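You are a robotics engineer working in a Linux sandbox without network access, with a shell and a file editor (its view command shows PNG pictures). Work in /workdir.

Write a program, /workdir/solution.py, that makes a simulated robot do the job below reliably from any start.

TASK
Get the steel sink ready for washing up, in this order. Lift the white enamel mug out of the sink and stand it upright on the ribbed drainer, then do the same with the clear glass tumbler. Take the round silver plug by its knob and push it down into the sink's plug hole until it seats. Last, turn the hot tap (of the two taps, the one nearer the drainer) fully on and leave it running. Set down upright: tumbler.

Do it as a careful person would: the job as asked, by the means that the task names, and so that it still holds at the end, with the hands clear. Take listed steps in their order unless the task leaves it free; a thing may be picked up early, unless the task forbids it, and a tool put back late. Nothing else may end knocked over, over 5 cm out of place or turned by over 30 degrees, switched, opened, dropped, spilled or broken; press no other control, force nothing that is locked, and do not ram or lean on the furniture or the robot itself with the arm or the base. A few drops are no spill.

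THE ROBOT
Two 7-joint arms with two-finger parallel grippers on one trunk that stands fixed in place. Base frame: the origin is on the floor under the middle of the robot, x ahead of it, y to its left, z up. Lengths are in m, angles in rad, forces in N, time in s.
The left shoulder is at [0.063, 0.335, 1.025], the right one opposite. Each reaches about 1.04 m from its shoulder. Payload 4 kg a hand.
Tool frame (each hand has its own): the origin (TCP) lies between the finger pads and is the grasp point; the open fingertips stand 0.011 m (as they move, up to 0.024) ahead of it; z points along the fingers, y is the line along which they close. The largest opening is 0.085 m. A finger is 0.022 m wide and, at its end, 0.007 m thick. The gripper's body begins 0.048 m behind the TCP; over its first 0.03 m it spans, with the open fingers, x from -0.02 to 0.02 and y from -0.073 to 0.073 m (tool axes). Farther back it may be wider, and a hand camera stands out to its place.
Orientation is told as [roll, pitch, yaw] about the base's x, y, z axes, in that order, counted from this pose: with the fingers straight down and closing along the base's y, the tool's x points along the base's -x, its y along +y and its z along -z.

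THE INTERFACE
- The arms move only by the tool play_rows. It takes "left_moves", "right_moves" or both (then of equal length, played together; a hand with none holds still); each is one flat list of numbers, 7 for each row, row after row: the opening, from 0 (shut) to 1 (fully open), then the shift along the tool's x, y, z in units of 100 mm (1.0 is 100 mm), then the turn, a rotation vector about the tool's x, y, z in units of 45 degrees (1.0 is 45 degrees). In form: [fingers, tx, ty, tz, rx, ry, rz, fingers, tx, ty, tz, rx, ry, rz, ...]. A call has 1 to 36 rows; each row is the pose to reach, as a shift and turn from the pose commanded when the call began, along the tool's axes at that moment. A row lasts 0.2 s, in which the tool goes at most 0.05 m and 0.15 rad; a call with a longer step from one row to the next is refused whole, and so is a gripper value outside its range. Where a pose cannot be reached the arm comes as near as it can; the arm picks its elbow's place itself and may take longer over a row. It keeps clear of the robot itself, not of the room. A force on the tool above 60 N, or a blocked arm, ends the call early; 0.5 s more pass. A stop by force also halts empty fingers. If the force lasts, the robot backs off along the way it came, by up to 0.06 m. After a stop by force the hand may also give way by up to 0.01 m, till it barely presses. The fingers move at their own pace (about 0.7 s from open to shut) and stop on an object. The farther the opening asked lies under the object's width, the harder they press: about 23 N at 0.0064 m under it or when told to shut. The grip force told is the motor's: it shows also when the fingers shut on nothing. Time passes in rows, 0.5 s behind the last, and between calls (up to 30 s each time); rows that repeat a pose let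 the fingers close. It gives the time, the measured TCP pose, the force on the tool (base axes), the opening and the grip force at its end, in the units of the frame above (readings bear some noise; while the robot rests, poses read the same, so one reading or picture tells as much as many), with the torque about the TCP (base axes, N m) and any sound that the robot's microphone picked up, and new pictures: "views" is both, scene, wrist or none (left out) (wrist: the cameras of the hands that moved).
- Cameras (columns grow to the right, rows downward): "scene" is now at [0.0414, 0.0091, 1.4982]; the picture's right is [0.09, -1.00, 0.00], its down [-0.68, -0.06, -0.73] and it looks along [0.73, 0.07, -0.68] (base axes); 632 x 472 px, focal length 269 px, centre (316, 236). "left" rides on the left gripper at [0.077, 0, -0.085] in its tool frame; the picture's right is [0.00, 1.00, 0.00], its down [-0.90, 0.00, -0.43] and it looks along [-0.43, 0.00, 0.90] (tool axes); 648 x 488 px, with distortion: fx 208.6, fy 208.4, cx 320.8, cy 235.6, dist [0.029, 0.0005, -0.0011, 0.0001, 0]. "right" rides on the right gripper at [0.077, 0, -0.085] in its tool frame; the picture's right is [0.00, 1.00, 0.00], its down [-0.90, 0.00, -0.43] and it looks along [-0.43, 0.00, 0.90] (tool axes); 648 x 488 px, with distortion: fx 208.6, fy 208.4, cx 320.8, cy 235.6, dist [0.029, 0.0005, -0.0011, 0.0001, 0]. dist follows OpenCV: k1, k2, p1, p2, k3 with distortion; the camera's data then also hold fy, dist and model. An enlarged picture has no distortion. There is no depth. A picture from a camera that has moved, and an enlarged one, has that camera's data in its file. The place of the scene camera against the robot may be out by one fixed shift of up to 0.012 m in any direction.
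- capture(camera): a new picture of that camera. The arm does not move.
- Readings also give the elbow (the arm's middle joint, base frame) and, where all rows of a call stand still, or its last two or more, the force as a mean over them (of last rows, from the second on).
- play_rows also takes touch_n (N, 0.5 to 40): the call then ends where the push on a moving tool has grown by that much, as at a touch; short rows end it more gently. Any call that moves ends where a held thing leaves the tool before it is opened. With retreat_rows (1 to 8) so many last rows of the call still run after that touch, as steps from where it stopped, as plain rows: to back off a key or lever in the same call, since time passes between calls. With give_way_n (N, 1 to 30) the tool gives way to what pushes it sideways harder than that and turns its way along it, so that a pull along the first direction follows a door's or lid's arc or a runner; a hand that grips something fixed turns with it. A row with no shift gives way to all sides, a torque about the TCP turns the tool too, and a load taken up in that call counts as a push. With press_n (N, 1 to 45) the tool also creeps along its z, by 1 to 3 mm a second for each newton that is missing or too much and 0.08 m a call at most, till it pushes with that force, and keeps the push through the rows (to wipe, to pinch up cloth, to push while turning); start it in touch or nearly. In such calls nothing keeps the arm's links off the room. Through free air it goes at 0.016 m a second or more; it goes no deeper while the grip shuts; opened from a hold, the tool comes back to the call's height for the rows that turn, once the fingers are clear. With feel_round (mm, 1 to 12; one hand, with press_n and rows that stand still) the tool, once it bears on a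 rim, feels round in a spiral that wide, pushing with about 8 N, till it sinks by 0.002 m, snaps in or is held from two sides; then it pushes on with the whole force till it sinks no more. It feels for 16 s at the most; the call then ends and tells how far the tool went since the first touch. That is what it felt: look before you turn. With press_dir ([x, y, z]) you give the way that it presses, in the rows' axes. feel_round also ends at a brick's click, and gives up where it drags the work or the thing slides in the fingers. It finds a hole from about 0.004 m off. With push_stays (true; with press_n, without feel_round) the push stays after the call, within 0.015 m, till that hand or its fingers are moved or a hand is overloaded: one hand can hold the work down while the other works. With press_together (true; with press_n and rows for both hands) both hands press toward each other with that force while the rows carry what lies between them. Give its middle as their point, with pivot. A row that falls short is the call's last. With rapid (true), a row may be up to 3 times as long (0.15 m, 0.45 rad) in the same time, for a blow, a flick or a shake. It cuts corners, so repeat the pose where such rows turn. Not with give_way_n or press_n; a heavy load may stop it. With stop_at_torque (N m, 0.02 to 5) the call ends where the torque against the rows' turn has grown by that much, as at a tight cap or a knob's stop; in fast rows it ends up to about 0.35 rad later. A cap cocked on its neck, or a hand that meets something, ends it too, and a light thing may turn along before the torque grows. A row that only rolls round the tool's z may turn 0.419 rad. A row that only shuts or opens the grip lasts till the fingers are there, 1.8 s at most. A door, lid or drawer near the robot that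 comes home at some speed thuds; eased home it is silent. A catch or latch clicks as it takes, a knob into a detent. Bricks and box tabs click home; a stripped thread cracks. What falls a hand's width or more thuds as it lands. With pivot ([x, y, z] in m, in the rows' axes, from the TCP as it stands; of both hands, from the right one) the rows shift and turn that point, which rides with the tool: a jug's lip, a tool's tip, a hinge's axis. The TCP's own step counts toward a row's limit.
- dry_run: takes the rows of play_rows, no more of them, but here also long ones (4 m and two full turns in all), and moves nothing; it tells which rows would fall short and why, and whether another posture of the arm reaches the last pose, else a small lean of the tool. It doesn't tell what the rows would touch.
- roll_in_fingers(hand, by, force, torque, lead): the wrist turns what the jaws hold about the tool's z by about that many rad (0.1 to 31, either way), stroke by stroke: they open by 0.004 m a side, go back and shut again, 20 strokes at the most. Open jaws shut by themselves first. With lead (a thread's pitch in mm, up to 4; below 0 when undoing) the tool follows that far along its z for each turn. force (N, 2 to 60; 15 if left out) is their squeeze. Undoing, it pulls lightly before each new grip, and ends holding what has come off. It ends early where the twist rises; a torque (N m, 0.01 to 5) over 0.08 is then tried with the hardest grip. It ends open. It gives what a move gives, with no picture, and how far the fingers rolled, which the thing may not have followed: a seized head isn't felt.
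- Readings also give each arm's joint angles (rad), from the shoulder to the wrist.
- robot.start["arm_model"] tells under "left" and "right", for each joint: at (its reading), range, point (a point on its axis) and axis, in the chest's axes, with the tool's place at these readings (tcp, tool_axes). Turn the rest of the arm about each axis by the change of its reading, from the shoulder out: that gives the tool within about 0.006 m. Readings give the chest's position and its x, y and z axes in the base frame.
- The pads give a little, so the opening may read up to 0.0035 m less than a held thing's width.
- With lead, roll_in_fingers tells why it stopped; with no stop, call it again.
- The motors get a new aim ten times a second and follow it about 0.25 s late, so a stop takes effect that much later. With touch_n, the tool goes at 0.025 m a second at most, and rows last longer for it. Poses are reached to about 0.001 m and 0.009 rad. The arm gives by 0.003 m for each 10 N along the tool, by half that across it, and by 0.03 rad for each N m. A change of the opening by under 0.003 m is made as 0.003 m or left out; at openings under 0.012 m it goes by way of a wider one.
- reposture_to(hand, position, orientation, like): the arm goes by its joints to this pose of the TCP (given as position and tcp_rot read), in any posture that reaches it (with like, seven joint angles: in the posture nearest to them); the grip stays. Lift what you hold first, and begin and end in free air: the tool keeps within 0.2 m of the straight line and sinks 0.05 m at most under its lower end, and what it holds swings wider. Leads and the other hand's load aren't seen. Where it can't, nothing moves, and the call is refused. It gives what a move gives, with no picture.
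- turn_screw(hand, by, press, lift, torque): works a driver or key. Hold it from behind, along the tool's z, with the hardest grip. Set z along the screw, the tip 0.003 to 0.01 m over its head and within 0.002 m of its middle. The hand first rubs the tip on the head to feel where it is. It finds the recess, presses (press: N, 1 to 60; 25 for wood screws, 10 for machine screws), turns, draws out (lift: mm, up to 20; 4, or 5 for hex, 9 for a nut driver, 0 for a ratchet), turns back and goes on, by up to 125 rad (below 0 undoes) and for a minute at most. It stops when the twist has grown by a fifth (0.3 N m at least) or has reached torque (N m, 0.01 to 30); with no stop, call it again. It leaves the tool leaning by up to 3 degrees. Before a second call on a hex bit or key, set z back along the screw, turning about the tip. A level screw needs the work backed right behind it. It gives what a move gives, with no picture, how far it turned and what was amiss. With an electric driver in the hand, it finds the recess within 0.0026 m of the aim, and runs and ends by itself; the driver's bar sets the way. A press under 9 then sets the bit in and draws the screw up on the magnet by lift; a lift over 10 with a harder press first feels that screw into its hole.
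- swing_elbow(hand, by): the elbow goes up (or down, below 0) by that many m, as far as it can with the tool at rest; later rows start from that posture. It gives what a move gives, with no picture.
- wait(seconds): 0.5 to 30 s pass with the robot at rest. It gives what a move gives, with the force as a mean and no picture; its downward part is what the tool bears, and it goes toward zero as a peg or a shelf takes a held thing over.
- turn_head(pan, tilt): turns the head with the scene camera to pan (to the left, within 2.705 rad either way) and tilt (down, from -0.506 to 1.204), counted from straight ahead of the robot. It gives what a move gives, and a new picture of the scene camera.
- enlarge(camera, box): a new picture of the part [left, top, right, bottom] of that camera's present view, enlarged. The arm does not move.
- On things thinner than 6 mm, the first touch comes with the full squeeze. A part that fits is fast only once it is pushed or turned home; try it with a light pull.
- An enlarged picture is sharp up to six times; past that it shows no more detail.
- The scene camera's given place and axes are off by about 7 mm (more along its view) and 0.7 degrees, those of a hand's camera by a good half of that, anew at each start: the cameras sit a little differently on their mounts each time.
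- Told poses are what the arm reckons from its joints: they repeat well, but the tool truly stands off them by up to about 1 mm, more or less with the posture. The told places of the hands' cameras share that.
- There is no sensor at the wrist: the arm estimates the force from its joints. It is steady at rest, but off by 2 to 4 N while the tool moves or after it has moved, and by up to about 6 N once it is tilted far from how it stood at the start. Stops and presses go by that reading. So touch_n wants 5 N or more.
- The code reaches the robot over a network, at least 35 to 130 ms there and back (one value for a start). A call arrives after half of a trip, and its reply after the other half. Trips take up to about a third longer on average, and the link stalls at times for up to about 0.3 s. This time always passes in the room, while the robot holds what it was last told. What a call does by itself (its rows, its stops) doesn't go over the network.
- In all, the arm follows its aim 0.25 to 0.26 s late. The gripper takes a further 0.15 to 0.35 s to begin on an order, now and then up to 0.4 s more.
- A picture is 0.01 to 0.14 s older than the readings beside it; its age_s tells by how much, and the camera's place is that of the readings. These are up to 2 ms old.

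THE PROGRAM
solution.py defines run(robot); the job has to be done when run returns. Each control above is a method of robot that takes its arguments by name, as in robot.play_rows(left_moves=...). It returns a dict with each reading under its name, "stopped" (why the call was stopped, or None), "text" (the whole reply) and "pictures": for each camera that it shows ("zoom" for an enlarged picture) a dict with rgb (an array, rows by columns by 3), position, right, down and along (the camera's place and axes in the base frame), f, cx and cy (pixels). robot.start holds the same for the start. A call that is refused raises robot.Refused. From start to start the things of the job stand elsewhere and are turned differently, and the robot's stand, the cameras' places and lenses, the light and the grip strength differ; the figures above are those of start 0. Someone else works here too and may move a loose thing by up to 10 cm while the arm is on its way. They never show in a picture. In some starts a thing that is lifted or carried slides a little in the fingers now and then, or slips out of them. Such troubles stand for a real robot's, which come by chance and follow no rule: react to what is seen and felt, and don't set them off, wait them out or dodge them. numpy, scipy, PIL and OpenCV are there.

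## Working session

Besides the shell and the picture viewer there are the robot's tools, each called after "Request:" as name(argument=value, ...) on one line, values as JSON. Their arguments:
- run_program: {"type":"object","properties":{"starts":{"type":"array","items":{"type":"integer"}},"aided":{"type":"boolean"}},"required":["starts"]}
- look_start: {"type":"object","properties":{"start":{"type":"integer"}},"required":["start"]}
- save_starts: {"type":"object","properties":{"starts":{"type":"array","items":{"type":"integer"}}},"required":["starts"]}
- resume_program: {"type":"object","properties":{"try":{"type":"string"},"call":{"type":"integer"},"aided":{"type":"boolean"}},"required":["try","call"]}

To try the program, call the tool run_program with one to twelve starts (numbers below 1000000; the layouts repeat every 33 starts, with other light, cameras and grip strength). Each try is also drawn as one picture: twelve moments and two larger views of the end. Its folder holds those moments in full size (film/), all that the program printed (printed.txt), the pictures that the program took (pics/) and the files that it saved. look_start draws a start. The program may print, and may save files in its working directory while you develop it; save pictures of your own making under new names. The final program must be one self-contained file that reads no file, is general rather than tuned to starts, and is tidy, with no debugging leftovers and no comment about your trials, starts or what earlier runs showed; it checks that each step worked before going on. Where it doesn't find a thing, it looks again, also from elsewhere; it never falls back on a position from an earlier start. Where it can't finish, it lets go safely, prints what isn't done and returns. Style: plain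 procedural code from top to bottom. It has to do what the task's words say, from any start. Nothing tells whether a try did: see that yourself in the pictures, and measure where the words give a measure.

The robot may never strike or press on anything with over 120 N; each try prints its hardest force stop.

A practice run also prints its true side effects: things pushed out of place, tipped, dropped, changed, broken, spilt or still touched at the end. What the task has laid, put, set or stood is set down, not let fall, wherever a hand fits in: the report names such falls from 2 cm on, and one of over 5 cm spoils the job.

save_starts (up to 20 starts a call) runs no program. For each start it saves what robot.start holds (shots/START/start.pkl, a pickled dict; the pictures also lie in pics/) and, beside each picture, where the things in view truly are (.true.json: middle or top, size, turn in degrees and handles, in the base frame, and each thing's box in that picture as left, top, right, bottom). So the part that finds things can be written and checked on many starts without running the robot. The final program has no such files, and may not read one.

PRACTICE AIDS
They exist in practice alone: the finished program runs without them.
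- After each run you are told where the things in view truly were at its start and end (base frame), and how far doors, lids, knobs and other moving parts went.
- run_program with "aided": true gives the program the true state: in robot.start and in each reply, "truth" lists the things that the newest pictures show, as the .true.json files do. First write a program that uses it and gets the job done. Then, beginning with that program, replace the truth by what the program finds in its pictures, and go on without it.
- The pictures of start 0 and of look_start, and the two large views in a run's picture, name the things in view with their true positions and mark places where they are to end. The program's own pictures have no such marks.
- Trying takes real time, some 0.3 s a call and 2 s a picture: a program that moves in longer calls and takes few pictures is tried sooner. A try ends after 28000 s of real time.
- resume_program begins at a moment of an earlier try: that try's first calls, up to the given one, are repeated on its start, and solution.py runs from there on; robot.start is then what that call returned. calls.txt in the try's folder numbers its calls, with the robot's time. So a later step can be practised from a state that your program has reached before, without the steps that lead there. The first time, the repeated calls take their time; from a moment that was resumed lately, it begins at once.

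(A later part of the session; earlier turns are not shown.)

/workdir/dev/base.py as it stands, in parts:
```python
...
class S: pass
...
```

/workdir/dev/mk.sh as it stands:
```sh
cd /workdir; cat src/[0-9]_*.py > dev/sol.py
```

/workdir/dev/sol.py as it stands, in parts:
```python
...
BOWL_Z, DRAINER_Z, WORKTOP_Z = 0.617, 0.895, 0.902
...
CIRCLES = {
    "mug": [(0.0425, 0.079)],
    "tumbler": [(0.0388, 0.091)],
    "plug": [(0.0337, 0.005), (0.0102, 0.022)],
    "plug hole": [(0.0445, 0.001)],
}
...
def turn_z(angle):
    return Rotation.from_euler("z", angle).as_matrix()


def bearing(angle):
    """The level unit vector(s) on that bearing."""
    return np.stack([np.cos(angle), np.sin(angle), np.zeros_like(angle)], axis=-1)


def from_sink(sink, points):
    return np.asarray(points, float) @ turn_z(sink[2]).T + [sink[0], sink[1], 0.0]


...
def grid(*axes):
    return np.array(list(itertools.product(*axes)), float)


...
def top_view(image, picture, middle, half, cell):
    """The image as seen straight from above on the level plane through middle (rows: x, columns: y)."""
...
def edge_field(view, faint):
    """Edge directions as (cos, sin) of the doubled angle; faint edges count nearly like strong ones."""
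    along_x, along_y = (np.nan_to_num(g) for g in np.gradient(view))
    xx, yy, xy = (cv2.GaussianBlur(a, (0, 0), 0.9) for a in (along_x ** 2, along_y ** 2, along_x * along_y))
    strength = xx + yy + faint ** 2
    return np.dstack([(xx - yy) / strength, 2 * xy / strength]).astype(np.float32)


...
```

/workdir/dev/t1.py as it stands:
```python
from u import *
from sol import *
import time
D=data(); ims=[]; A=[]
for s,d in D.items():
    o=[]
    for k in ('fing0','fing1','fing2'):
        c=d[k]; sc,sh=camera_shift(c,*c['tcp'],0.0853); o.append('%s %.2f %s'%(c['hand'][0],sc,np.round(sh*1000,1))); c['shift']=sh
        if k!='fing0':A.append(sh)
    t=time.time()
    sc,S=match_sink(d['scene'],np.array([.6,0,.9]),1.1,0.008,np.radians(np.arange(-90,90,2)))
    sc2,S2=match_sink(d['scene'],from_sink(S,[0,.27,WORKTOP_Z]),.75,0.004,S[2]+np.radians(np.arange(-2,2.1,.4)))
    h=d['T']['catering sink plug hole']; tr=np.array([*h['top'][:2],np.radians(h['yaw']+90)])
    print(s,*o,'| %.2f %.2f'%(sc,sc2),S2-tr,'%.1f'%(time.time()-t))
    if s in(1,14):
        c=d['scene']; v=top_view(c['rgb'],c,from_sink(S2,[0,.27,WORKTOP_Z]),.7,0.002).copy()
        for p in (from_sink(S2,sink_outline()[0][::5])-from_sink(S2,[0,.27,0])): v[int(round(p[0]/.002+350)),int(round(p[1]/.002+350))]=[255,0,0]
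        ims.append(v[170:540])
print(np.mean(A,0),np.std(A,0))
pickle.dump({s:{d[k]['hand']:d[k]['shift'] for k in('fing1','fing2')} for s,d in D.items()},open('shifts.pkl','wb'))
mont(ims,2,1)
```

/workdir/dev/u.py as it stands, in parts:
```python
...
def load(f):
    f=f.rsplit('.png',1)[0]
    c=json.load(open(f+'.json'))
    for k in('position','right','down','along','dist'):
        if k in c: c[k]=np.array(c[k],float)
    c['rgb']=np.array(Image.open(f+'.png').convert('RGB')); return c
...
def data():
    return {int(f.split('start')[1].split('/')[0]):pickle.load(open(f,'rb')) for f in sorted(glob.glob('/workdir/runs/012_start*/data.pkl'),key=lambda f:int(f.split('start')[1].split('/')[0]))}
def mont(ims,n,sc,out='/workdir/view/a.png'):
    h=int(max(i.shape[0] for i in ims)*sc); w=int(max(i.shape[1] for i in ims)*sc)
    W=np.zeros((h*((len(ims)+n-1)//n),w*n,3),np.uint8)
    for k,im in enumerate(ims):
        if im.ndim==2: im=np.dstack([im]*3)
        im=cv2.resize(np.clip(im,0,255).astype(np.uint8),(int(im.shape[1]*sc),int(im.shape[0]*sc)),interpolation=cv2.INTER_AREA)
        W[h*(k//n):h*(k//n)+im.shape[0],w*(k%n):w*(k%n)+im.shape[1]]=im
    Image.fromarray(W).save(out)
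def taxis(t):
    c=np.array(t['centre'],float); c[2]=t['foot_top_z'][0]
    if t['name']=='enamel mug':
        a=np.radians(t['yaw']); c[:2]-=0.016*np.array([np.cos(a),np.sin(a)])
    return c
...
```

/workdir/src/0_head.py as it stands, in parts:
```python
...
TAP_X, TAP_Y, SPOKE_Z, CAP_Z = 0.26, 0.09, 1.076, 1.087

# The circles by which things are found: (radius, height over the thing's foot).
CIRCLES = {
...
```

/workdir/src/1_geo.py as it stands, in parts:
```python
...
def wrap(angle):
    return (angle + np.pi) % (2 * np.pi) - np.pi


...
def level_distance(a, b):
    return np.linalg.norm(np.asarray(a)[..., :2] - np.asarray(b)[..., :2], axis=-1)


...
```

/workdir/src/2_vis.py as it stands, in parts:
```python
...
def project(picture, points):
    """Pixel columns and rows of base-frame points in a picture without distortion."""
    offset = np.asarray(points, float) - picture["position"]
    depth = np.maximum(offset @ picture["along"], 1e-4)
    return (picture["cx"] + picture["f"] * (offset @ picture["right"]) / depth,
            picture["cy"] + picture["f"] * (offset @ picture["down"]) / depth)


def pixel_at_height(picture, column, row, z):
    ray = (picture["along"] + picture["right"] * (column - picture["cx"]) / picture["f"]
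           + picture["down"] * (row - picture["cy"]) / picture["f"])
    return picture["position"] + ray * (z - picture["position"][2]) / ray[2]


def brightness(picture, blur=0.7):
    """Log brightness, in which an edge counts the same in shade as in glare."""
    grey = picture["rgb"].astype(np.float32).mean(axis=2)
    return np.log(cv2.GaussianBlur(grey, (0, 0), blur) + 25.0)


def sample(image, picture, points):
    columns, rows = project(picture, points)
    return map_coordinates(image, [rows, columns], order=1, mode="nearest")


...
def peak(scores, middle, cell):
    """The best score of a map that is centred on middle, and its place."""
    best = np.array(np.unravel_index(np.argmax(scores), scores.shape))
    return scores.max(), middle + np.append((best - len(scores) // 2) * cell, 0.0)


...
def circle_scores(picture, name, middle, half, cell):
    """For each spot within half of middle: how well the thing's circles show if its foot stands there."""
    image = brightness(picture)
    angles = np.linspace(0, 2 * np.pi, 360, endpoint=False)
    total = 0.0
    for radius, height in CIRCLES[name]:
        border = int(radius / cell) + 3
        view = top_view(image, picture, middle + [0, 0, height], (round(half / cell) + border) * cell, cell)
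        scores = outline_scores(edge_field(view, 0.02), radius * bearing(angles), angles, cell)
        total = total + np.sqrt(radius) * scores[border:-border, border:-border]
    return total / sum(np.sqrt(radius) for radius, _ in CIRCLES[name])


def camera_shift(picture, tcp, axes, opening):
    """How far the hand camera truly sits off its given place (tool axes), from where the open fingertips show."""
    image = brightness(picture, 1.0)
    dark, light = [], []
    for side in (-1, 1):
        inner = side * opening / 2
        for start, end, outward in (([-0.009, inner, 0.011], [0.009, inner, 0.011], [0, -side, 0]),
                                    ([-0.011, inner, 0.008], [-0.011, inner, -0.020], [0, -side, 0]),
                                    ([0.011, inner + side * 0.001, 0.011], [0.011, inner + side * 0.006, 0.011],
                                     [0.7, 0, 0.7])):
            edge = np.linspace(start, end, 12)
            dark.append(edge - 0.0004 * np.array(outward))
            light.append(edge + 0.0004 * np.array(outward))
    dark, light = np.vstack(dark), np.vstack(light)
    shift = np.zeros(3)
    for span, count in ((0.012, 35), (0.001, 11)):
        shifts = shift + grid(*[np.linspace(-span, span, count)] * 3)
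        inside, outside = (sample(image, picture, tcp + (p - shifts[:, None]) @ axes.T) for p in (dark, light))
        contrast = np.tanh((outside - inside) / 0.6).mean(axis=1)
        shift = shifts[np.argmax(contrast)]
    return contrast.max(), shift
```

View /workdir/view/a.png

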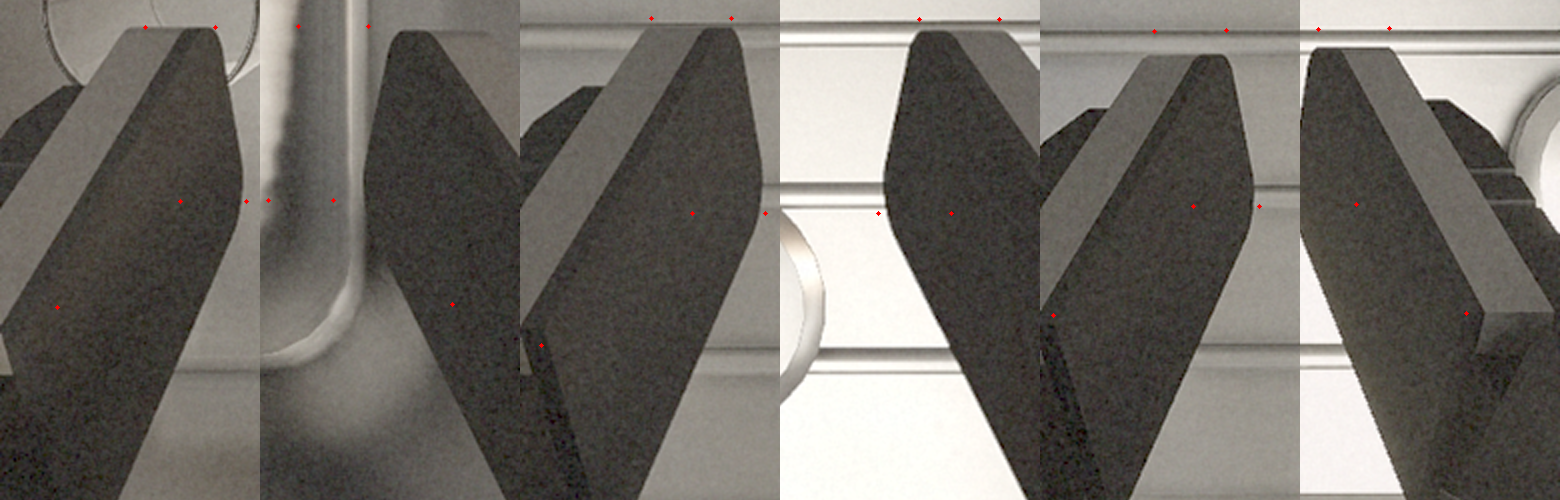

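```bash
cd /workdir; python3 - <<'E'
s=open('src/2_vis.py').read()
i=s.index('def camera_shift')
s=s[:i]+'''def camera_shift(picture, tcp, axes, opening):
    """How far the hand camera truly sits off its given place (tool axes), from where the open fingertips show."""
    slope_down, slope_right = np.gradient(cv2.GaussianBlur(brightness(picture, 0.5), (0, 0), 1.8))
    points, normals = [], []
    for side in (-1, 1):
        for ends in ([[0.007, 0, 0.011], [-0.007, 0, 0.011]],
                     [[-0.011, 0, 0.006], [-0.011, 0, -0.020]],
                     [[0.0103, 0.006, 0.0093], [0.0103, 0.001, 0.0093]]):
            edge = np.linspace(*((np.array(ends) + [0, opening / 2, 0]) * [1, side, 1]), 10)
            columns, rows = project(picture, tcp + edge @ axes.T)
            outward = side * np.array([rows[0] - rows[-1], columns[-1] - columns[0]])
            points.append(edge)
            normals += [outward / np.linalg.norm(outward)] * len(edge)
    points, normals = np.vstack(points), np.array(normals)
    shift = np.zeros(3)
    for span, count in ((0.013, 41), (0.0012, 13)):
        shifts = shift + grid(*[np.linspace(-span, span, count)] * 3)
        places = tcp + (points - shifts[:, None]) @ axes.T
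        slope = (sample(slope_right, picture, places) * normals[:, 0]
                 + sample(slope_down, picture, places) * normals[:, 1])
        contrast = (np.sign(slope) * np.sqrt(np.abs(slope))).mean(axis=1)
        shift = shifts[np.argmax(contrast)]
    return contrast.max(), shift

'''
open('src/2_vis.py','w').write(s)
E
sh dev/mk.sh; cd dev; python3 t1.py | cut -c1-90; cat > t3.py <<'E'
from u import *
from sol import *
D=data(); SH=pickle.load(open('shifts.pkl','rb'))
def fix(s,c): return {**c,'position':c['position']+c['tcp'][1]@SH[s][c['hand']]}
E={}
if __name__=='__main__':
  for s,d in D.items():
    T=d['T']; h=T['catering sink plug hole']; S=np.array([*h['top'][:2],np.radians(h['yaw']+90)]); o=[]
    for name,tn,ks in (('mug','enamel mug',('bowl0','bowl1','enamel mug')),('tumbler','tumbler',('bowl0','bowl1','tumbler')),('plug hole',None,('bowl0','hole')),('plug','plug',('drainer','plug'))):
        tr=taxis(T[tn]) if tn else np.array(h['top']); o.append('|')
        for k in ks:
            c=fix(s,d[k]); mid=from_sink(S,[0,.57,DRAINER_Z] if name=='plug' else [-.03,0,BOWL_Z]); cell=0.0012
            M=circle_scores(c,name,mid,0.26,cell); n=len(M)//2
            i,j=np.round((tr-mid)[:2]/cell).astype(int)+n
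            m=np.zeros(M.shape,bool); m[max(i-10,0):i+11,max(j-10,0):j+11]=1
            sc,p=peak(np.where(m,M,-1),mid,cell); o.append('%.2f/%.2f'%(sc,M[~m].max()))
            sc,p=peak(circle_scores(c,name,p,0.006,0.0005),p,0.0005)
            E.setdefault((name,k),[]).append((turn_z(-S[2])@(p-tr))[:2]*1000)
    print(s,*o)
  for k,e in E.items(): print(k,np.round(np.mean(e,0),1),np.round(np.std(e,0),1),np.abs(e).max().round(1))
E
python3 t3.py
```

```text
1 r 0.32 [  5.    3.1 -10.4] r 0.44 [ 2.4  2.  -7. ] l 0.45 [ 2.   4.4 -6. ] | 0.75 0.72 [
3 r 0.31 [3.3 2.6 1.8] r 0.40 [3.3 3.1 2. ] l 0.42 [ 6.  -4.6 -3. ] | 0.71 0.67 [-0.0011  
8 r 0.38 [-0.2 -0.4 -2.4] r 0.47 [-0.4  1.1 -1.7] l 0.47 [ 1.8 -2.6  6. ] | 0.71 0.69 [-0.
11 r 0.33 [ 3.7  0.  -3.4] r 0.42 [ 3.5  0.  -3.2] l 0.46 [-0.6  6.3  1.5] | 0.69 0.64 [-0
12 l 0.34 [-6.2 -4.1 -1.1] l 0.44 [-6.1 -3.4  0.4] l 0.46 [-7.2 -3.7  0. ] | 0.62 0.63 [-0
14 r 0.37 [ 1.1 -3.2 -2.6] r 0.39 [ 1.1 -3.4 -2.8] l 0.47 [ 3.3  3.7 -9.1] | 0.75 0.74 [ 0
16 r 0.33 [ 2.4  2.6 -7. ] r 0.40 [ 2.6  2.6 -7.2] l 0.46 [-3.9  2.8  2. ] | 0.70 0.63 [-0
17 r 0.32 [-0.2 -0.6 -5.6] r 0.45 [-0.2 -0.8 -5.4] l 0.45 [-1.8  4.6  4.6] | 0.69 0.66 [-0
18 r 0.37 [ 3.1  3.3 -6.3] r 0.36 [ 3.3  3.1 -6.5] l 0.46 [-2.6 -3.  -2.6] | 0.73 0.70 [ 0
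24 r 0.35 [-3.9 -2.8  3.5] r 0.39 [-2.8 -1.3  3. ] l 0.48 [ 3.5  4.1 -2.4] | 0.75 0.74 [0.
29 r 0.35 [ 2.9 -3.9 -0.9] r 0.39 [ 3.5 -3.6 -1.3] l 0.44 [ 7.6 -3.2 -5.8] | 0.72 0.63 [-0
31 r 0.36 [ 0.4  2.  -3. ] r 0.42 [ 0.9  1.8 -3.7] r 0.40 [ 0.6  2.  -3.4] | 0.69 0.63 [ 0
[ 0.0008  0.0005 -0.0022] [0.0035 0.0032 0.0039]
1 | 0.97/0.81 0.95/0.93 0.95/0.42 | 0.90/0.93 0.96/0.94 0.97/0.46 | 0.87/0.89 0.94/0.48 | 0.51/0.34 0.72/0.28
3 | 0.93/0.72 0.94/0.74 0.98/0.47 | 0.87/0.92 0.84/0.94 0.89/0.29 | 0.85/0.85 0.91/0.71 | 0.64/0.35 0.75/0.28
8 | 0.96/0.57 0.94/0.50 0.95/0.48 | 0.64/0.97 0.66/0.97 0.85/0.50 | 0.73/0.93 0.69/0.68 | 0.70/0.33 0.76/0.27
11 | 0.96/0.68 0.95/0.62 0.98/0.40 | 0.80/0.94 0.74/0.94 0.83/0.29 | 0.87/0.91 0.94/0.64 | 0.64/0.35 0.73/0.18
12 | 0.96/0.54 0.97/0.93 0.97/0.46 | 0.62/0.93 0.96/0.95 0.97/0.39 | 0.87/0.82 0.91/0.47 | 0.75/0.45 0.73/0.22
14 | 0.95/0.74 0.94/0.70 0.97/0.51 | 0.91/0.95 0.86/0.95 0.92/0.39 | 0.86/0.94 0.93/0.47 | 0.68/0.35 0.74/0.36
16 | 0.92/0.63 0.92/0.69 0.98/0.47 | 0.73/0.91 0.84/0.96 0.95/0.47 | 0.88/0.85 0.92/0.48 | 0.67/0.34 0.71/0.30
17 | 0.95/0.83 0.95/0.87 0.97/0.56 | 0.89/0.93 0.93/0.96 0.95/0.39 | 0.79/0.88 0.81/0.52 | 0.66/0.32 0.62/0.22
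18 | 0.96/0.83 0.62/0.91 0.95/0.58 | 0.91/0.95 0.96/0.83 0.96/0.57 | 0.84/0.92 0.93/0.59 | 0.61/0.35 0.64/0.24
24 | 0.96/0.69 0.95/0.62 0.97/0.47 | 0.87/0.94 0.26/0.95 0.88/0.31 | 0.88/0.90 0.93/0.51 | 0.60/0.34 0.65/0.23
29 | 0.52/0.68 0.94/0.84 0.95/0.41 | 0.89/0.79 0.90/0.94 0.94/0.36 | 0.74/0.89 0.84/0.68 | 0.63/0.34 0.67/0.28
31 | 0.96/0.50 0.94/0.62 0.97/0.46 | 0.56/0.97 0.79/0.96 0.82/0.34 | 0.80/0.94 0.84/0.76 | 0.68/0.36 0.75/0.31
('mug', 'bowl0') [ 0.1 -1.1] [1.9 3.1] 6.4
('mug', 'bowl1') [-0.1 -0.3] [2.3 2.5] 5.6
('mug', 'enamel mug') [-0.4 -0.2] [1.3 1.6] 4.0
('tumbler', 'bowl0') [1.  0.4] [1.7 2.6] 4.6
('tumbler', 'bowl1') [0.9 0.9] [1.1 2.1] 4.6
('tumbler', 'tumbler') [ 0.8 -0.3] [1.3 1.4] 3.2
('plug hole', 'bowl0') [ 1.8 -0.2] [1.5 3. ] 6.1
('plug hole', 'hole') [-1.1  0.9] [1.  2.3] 3.9
('plug', 'drainer') [0.7 1. ] [1.5 2.1] 4.3
('plug', 'plug') [ 0.4 -0.5] [0.8 1. ] 3.0
```

```bash
cd /workdir/dev; cat > t4.py <<'E'
from t3 import *
import sol
def locate(c,name,tr):
    return peak(circle_scores(c,name,tr,0.008,0.0005),tr,0.0005)[1]
ang=np.linspace(0,2*np.pi,180,endpoint=False)
def ring(c,img,p,r,h):
    cell=.0007; F=edge_field(top_view(img,c,p+[0,0,h],.06,cell),0.02); n=len(F)//2; out=[]
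    for rr in r:
        ij=[n+rr/cell*np.cos(ang),n+rr/cell*np.sin(ang)]
        out.append(np.mean(map_coordinates(F[...,0],ij,order=1)*np.cos(2*ang)+map_coordinates(F[...,1],ij,order=1)*np.sin(2*ang)))
    return out
r=np.arange(.005,.05,.0005)
for name,tn,ks,hs in (('plug','plug',('drainer','plug'),np.arange(0,.029,.002)),('plug hole',None,('hole',),np.arange(-.012,.008,.002)),('mug','enamel mug',('enamel mug',),[.079]),('tumbler','tumbler',('tumbler',),[.091])):
    A=[]
    for s,d in D.items():
        tr=taxis(d['T'][tn]) if tn else np.array(d['T']['catering sink plug hole']['top'])
        for k in ks:
            c=fix(s,d[k]); p=locate(c,name,tr); img=brightness(c)
            A.append([ring(c,img,p,r,h) for h in hs])
    A=np.mean(A,0); m=A.max(0)
    print(name,[(round(r[i]*1000,1).item(),round(hs[A[:,i].argmax()]*1000),round(m[i],2).item()) for i in range(1,len(r)-1) if m[i]>=m[i-1] and m[i]>=m[i+1] and m[i]>.4])
    if name in('mug','tumbler'): print(np.round(m[r>.034],2))
def blue(c,p,name):
    rad,h=CIRCLES[name][0]
    rgb=cv2.GaussianBlur(c['rgb'].astype(np.float32),(0,0),0.6); b=np.log((rgb[...,2]+8)/(rgb[...,0]+8))
    f=lambda r: np.median(sample(b,c,p+[0,0,h]+r*bearing(ang)))
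    return max(f(rad+x) for x in(-.001,0,.001,.002))-max(f(rad-.007),f(rad+.008))
for s,d in D.items():
    print(s,[[round(float(blue(fix(s,d[k]),locate(fix(s,d[k]),'mug',taxis(d['T'][tn])),'mug')),2) for k in('bowl0','bowl1',tn)] for tn in('enamel mug','tumbler')])
mont([d['enamel mug']['rgb'] for d in list(D.values())[:8]]+[D[s]['tap']['rgb'] for s in (1,8,16,24)],6,.4)
E
python3 t4.py
```

```text
plug [(9.0, 26, 0.68), (27.0, 8, 0.74), (33.0, 6, 0.72)]
plug hole [(21.0, -10, 0.82), (32.0, -12, 0.93), (40.5, -2, 0.77), (44.0, 6, 0.88), (45.0, 0, 0.88), (46.0, -8, 0.88)]
mug [(31.5, 79, 0.42), (42.0, 79, 0.97)]
[0.35 0.35 0.39 0.45 0.54 0.64 0.74 0.84 0.89 0.92 0.94 0.95 0.96 0.96 0.97 0.97 0.97 0.96 0.95 0.93 0.88 0.8  0.66 0.53 0.41 0.31 0.2  0.11 0.06 0.04 0.03 0.03]
tumbler [(38.5, 91, 0.94)]
[ 0.39  0.52  0.64  0.75  0.83  0.89  0.92  0.94  0.94  0.93  0.91  0.86  0.78  0.66  0.51  0.37  0.25  0.16  0.1   0.06  0.03  0.01 -0.01 -0.02 -0.03 -0.03 -0.03 -0.02 -0.01 -0.01 -0.    0.  ]
1 [[0.07, 0.01, 0.06], [-0.01, 0.0, 0.0]]
3 [[0.04, 0.0, 0.12], [-0.0, -0.0, -0.0]]
8 [[0.03, 0.02, 0.15], [-0.01, -0.03, -0.01]]
11 [[-0.01, 0.07, 0.09], [-0.01, -0.02, -0.0]]
12 [[0.1, 0.06, 0.13], [0.01, 0.0, 0.01]]
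14 [[0.03, -0.01, 0.07], [-0.0, -0.0, -0.02]]
16 [[0.08, 0.01, 0.05], [-0.01, -0.01, -0.03]]
17 [[0.07, 0.04, 0.13], [-0.0, -0.0, 0.0]]
18 [[0.06, 0.05, 0.21], [0.0, -0.0, 0.0]]
24 [[0.03, 0.01, 0.16], [-0.01, -0.02, -0.01]]
29 [[0.06, 0.07, 0.22], [0.0, -0.0, 0.0]]
31 [[0.05, 0.01, 0.07], [0.01, 0.01, -0.01]]
```

View /workdir/view/a.png

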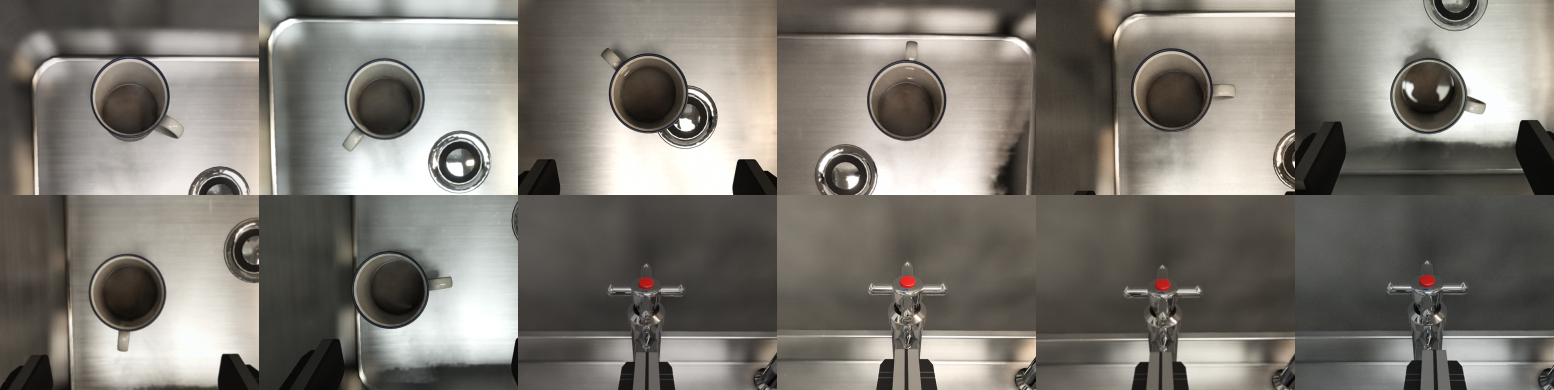

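```bash
cd /workdir; python3 - <<'E'
s=open('src/0_head.py').read()
i=s.index('# The circles')
s=s[:i]+'''# The circles by which things are told: (radius, height over the thing's foot, weight).
# A weight below 0 stands for a circle that the thing does not have.
CIRCLES = {
    "mug": [(0.0435, 0.079, 0.7), (0.039, 0.078, 0.35), (0.029, 0.078, -0.2)],
    "tumbler": [(0.0382, 0.091, 1.1), (0.0448, 0.091, -0.5), (0.026, 0.091, -0.2)],
    "plug": [(0.033, 0.006, 0.55), (0.027, 0.008, 0.45), (0.009, 0.026, 0.25)],
    "plug hole": [(0.045, 0.001, 0.4), (0.0308, 0.001, 0.4), (0.020, 0.001, 0.3)],
}

'''
open('src/0_head.py','w').write(s)
s=open('src/2_vis.py').read()
s=s.replace("for radius, height in CIRCLES[name]:","for radius, height, weight in CIRCLES[name]:")
s=s.replace("total + np.sqrt(radius) * scores","total + weight * scores").replace("    return total / sum(np.sqrt(radius) for radius, _ in CIRCLES[name])\n",'''    return total


def edge_agreement(field, points, normals, cell):
    """How well an edge field's edges at points (from its middle) lie across the given normals."""
    spots = [points[..., k] / cell + len(field) // 2 for k in (0, 1)]
    cos, sin = (map_coordinates(field[..., k], spots, order=1) for k in (0, 1))
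    return cos * np.cos(2 * normals) + sin * np.sin(2 * normals)


def bar_scores(picture, middle, radii, half_width, angles):
    """For each angle: how well the two sides of a level bar show that points away from middle."""
    cell = 0.0005
    field = edge_field(top_view(brightness(picture), picture, middle, radii[1] + 0.01, cell), 0.015)
    sides = grid(np.linspace(*radii, 12), (-half_width, half_width))
    angles = angles[:, None]
    points = sides[:, :1] * bearing(angles) + sides[:, 1:] * bearing(angles + np.pi / 2)
    return edge_agreement(field, points, angles + np.pi / 2, cell).mean(axis=1)


def find_handle(picture, foot):
    """Score and bearing of the handle of a mug that stands at foot."""
    angles = np.radians(np.arange(0, 360, 2.0))
    middle = foot + [0, 0, 0.06]
    scores = (bar_scores(picture, middle, (0.052, 0.071), 0.007, angles)
              - 0.5 * np.maximum(bar_scores(picture, middle, (0.082, 0.1), 0.007, angles), 0))
    return scores.max(), angles[np.argmax(scores)]


def find_cap(picture, near, channel):
    """The middle of the tap cap (channel 0: red, 2: blue) within 6 cm of near, or None."""
    rgb = cv2.GaussianBlur(picture["rgb"].astype(np.float32), (0, 0), 0.8) + 15
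    purity = rgb[..., channel] / np.delete(rgb, channel, axis=2).max(axis=2)
    mask = (purity > max(1.3, np.sqrt(purity.max()))).astype(np.uint8)
    _, _, stats, middles = cv2.connectedComponentsWithStats(mask)
    for blob in 1 + np.argsort(-stats[1:, cv2.CC_STAT_AREA]):
        place = pixel_at_height(picture, *middles[blob], CAP_Z)
        if stats[blob, cv2.CC_STAT_AREA] > 15 and level_distance(place, near) < 0.06:
            return place
    return None
''')
open('src/2_vis.py','w').write(s)
E
sh dev/mk.sh; cd dev; python3 t3.py; cat > t5.py <<'E'
from t3 import *
for s,d in D.items():
    T=d['T']; o=[]; h=T['catering sink plug hole']; a0=np.radians(h['yaw']+90)
    for k in('bowl0','bowl1','enamel mug'):
        c=fix(s,d[k]); tr=taxis(T['enamel mug']); p=peak(circle_scores(c,'mug',tr,0.008,0.0005),tr,0.0005)[1]
        sc,a=find_handle(c,p); o.append('%.2f %4.0f'%(sc,np.degrees(wrap(a-np.radians(T['enamel mug']['yaw'])))))
    C=np.array(T['hot tap head']['centre']); c=fix(s,d['tap']); p=find_cap(c,C,0); q=find_cap(d['taps'],C,0)
    an=np.radians(np.arange(0,360,1.)-45)+a0; b=bar_scores(c,np.array([*p[:2],SPOKE_Z]),(.017,.03),.0045,an).reshape(4,-1).mean(0)
    print(s,*o,np.round(1000*turn_z(-a0)@(p-C),1)[:2],None if q is None else np.round(1000*(q-C))[:2],b.argmax()-45,'%.2f'%b.max())
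E
python3 t5.py
```

```text
1 | 1.00/0.80 0.95/0.86 0.91/0.40 | 0.90/0.81 0.93/0.76 0.87/0.37 | 0.98/0.60 1.03/0.61 | 0.59/0.39 0.94/0.39
3 | 0.96/0.72 0.93/0.67 0.91/0.37 | 0.93/0.80 0.78/0.74 1.03/0.31 | 0.98/0.61 1.03/0.61 | 0.89/0.38 0.97/0.34
8 | 0.95/0.50 0.89/0.52 0.84/0.40 | 0.61/0.66 0.64/0.66 0.86/0.37 | 0.88/0.59 0.89/0.62 | 0.99/0.37 0.98/0.30
11 | 0.94/0.60 0.98/0.59 0.94/0.33 | 0.85/0.82 0.83/0.75 0.88/0.31 | 1.00/0.61 1.04/0.61 | 0.87/0.39 0.96/0.30
12 | 0.99/0.54 0.98/0.86 0.89/0.37 | 0.72/0.77 0.95/0.71 0.98/0.32 | 1.00/0.64 1.02/0.59 | 0.89/0.48 0.93/0.29
14 | 0.90/0.77 0.90/0.73 0.94/0.44 | 0.92/0.80 0.84/0.74 0.98/0.39 | 0.99/0.57 1.04/0.60 | 0.92/0.42 0.94/0.42
16 | 0.93/0.49 0.87/0.59 0.88/0.42 | 0.74/0.82 0.86/0.73 0.93/0.35 | 0.99/0.57 1.03/0.61 | 0.84/0.37 0.94/0.35
17 | 0.99/0.78 0.92/0.84 0.89/0.43 | 0.92/0.75 0.96/0.67 1.04/0.32 | 0.86/0.52 0.88/0.55 | 0.88/0.43 0.86/0.31
18 | 0.93/0.74 0.64/0.91 0.91/0.59 | 0.88/0.69 0.91/0.68 0.91/0.51 | 0.98/0.63 1.03/0.62 | 0.80/0.39 0.81/0.32
24 | 0.97/0.65 0.94/0.46 0.95/0.47 | 0.92/0.82 0.37/0.81 0.96/0.32 | 1.00/0.64 1.03/0.63 | 0.82/0.45 0.89/0.30
29 | 0.54/0.60 0.87/0.82 0.97/0.37 | 0.97/0.74 0.86/0.68 0.97/0.32 | 0.89/0.55 0.98/0.55 | 0.83/0.41 0.93/0.37
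31 | 0.95/0.50 0.88/0.63 0.86/0.39 | 0.59/0.74 0.84/0.77 0.81/0.29 | 0.98/0.61 0.97/0.61 | 0.87/0.54 0.92/0.56
('mug', 'bowl0') [ 0.5 -0.6] [1.9 2.8] 5.7
('mug', 'bowl1') [ 0.3 -0.2] [2.2 2.3] 5.0
('mug', 'enamel mug') [ 0.6 -0.2] [1.1 1.7] 4.2
('tumbler', 'bowl0') [0.8 0. ] [1.6 2.4] 4.5
('tumbler', 'bowl1') [0.9 0.5] [1.4 2.3] 4.9
('tumbler', 'tumbler') [ 0.5 -0.1] [1.3 1.4] 3.0
('plug hole', 'bowl0') [1.1 0.6] [1.8 2.3] 3.9
('plug hole', 'hole') [-0.1  0.3] [1.1 1.4] 2.4
('plug', 'drainer') [0.9 0.9] [1.5 2. ] 4.6
('plug', 'plug') [ 0.4 -0.5] [0.7 1. ] 2.7
1 0.96    0 0.68    2 0.68    2 [-0.8  0.1] [ -9. -12.] 0 0.73
3 0.67   -4 0.61   -2 0.87    0 [-0.8  1.1] [15. -5.] 0 0.75
8 0.90  165 0.70 -153 0.73   -1 [-0.4 -1.4] [28.  4.] 0 0.74
11 0.50   -1 0.36   -1 0.57   -1 [-3.1 -0.1] [-28.   6.] 0 0.72
12 0.84    0 0.66    2 0.81    0 [-1.8 -0.5] [1. 5.] 0 0.77
14 0.73    0 0.54    0 0.74   -2 [-2.   0.8] [ 30. -20.] 1 0.73
16 0.57    8 0.52   -2 0.95    0 [-1.9  0.5] [-30.   1.] 1 0.72
17 0.93   -1 0.70    1 0.82    1 [-1.1  1.2] [-14.   8.] 0 0.75
18 0.41   10 0.37    2 0.73   -4 [-3.  1.] [20. -0.] 0 0.72
24 0.66    3 0.53    3 0.72    1 [-0.1 -1.1] [19.  3.] 0 0.73
29 0.47  -60 0.45    2 0.47    4 [-1.9  1.2] [-16.  14.] 0 0.75
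31 0.74    0 0.78    0 0.60  176 [-4.7  0.8] None 1 0.75
```

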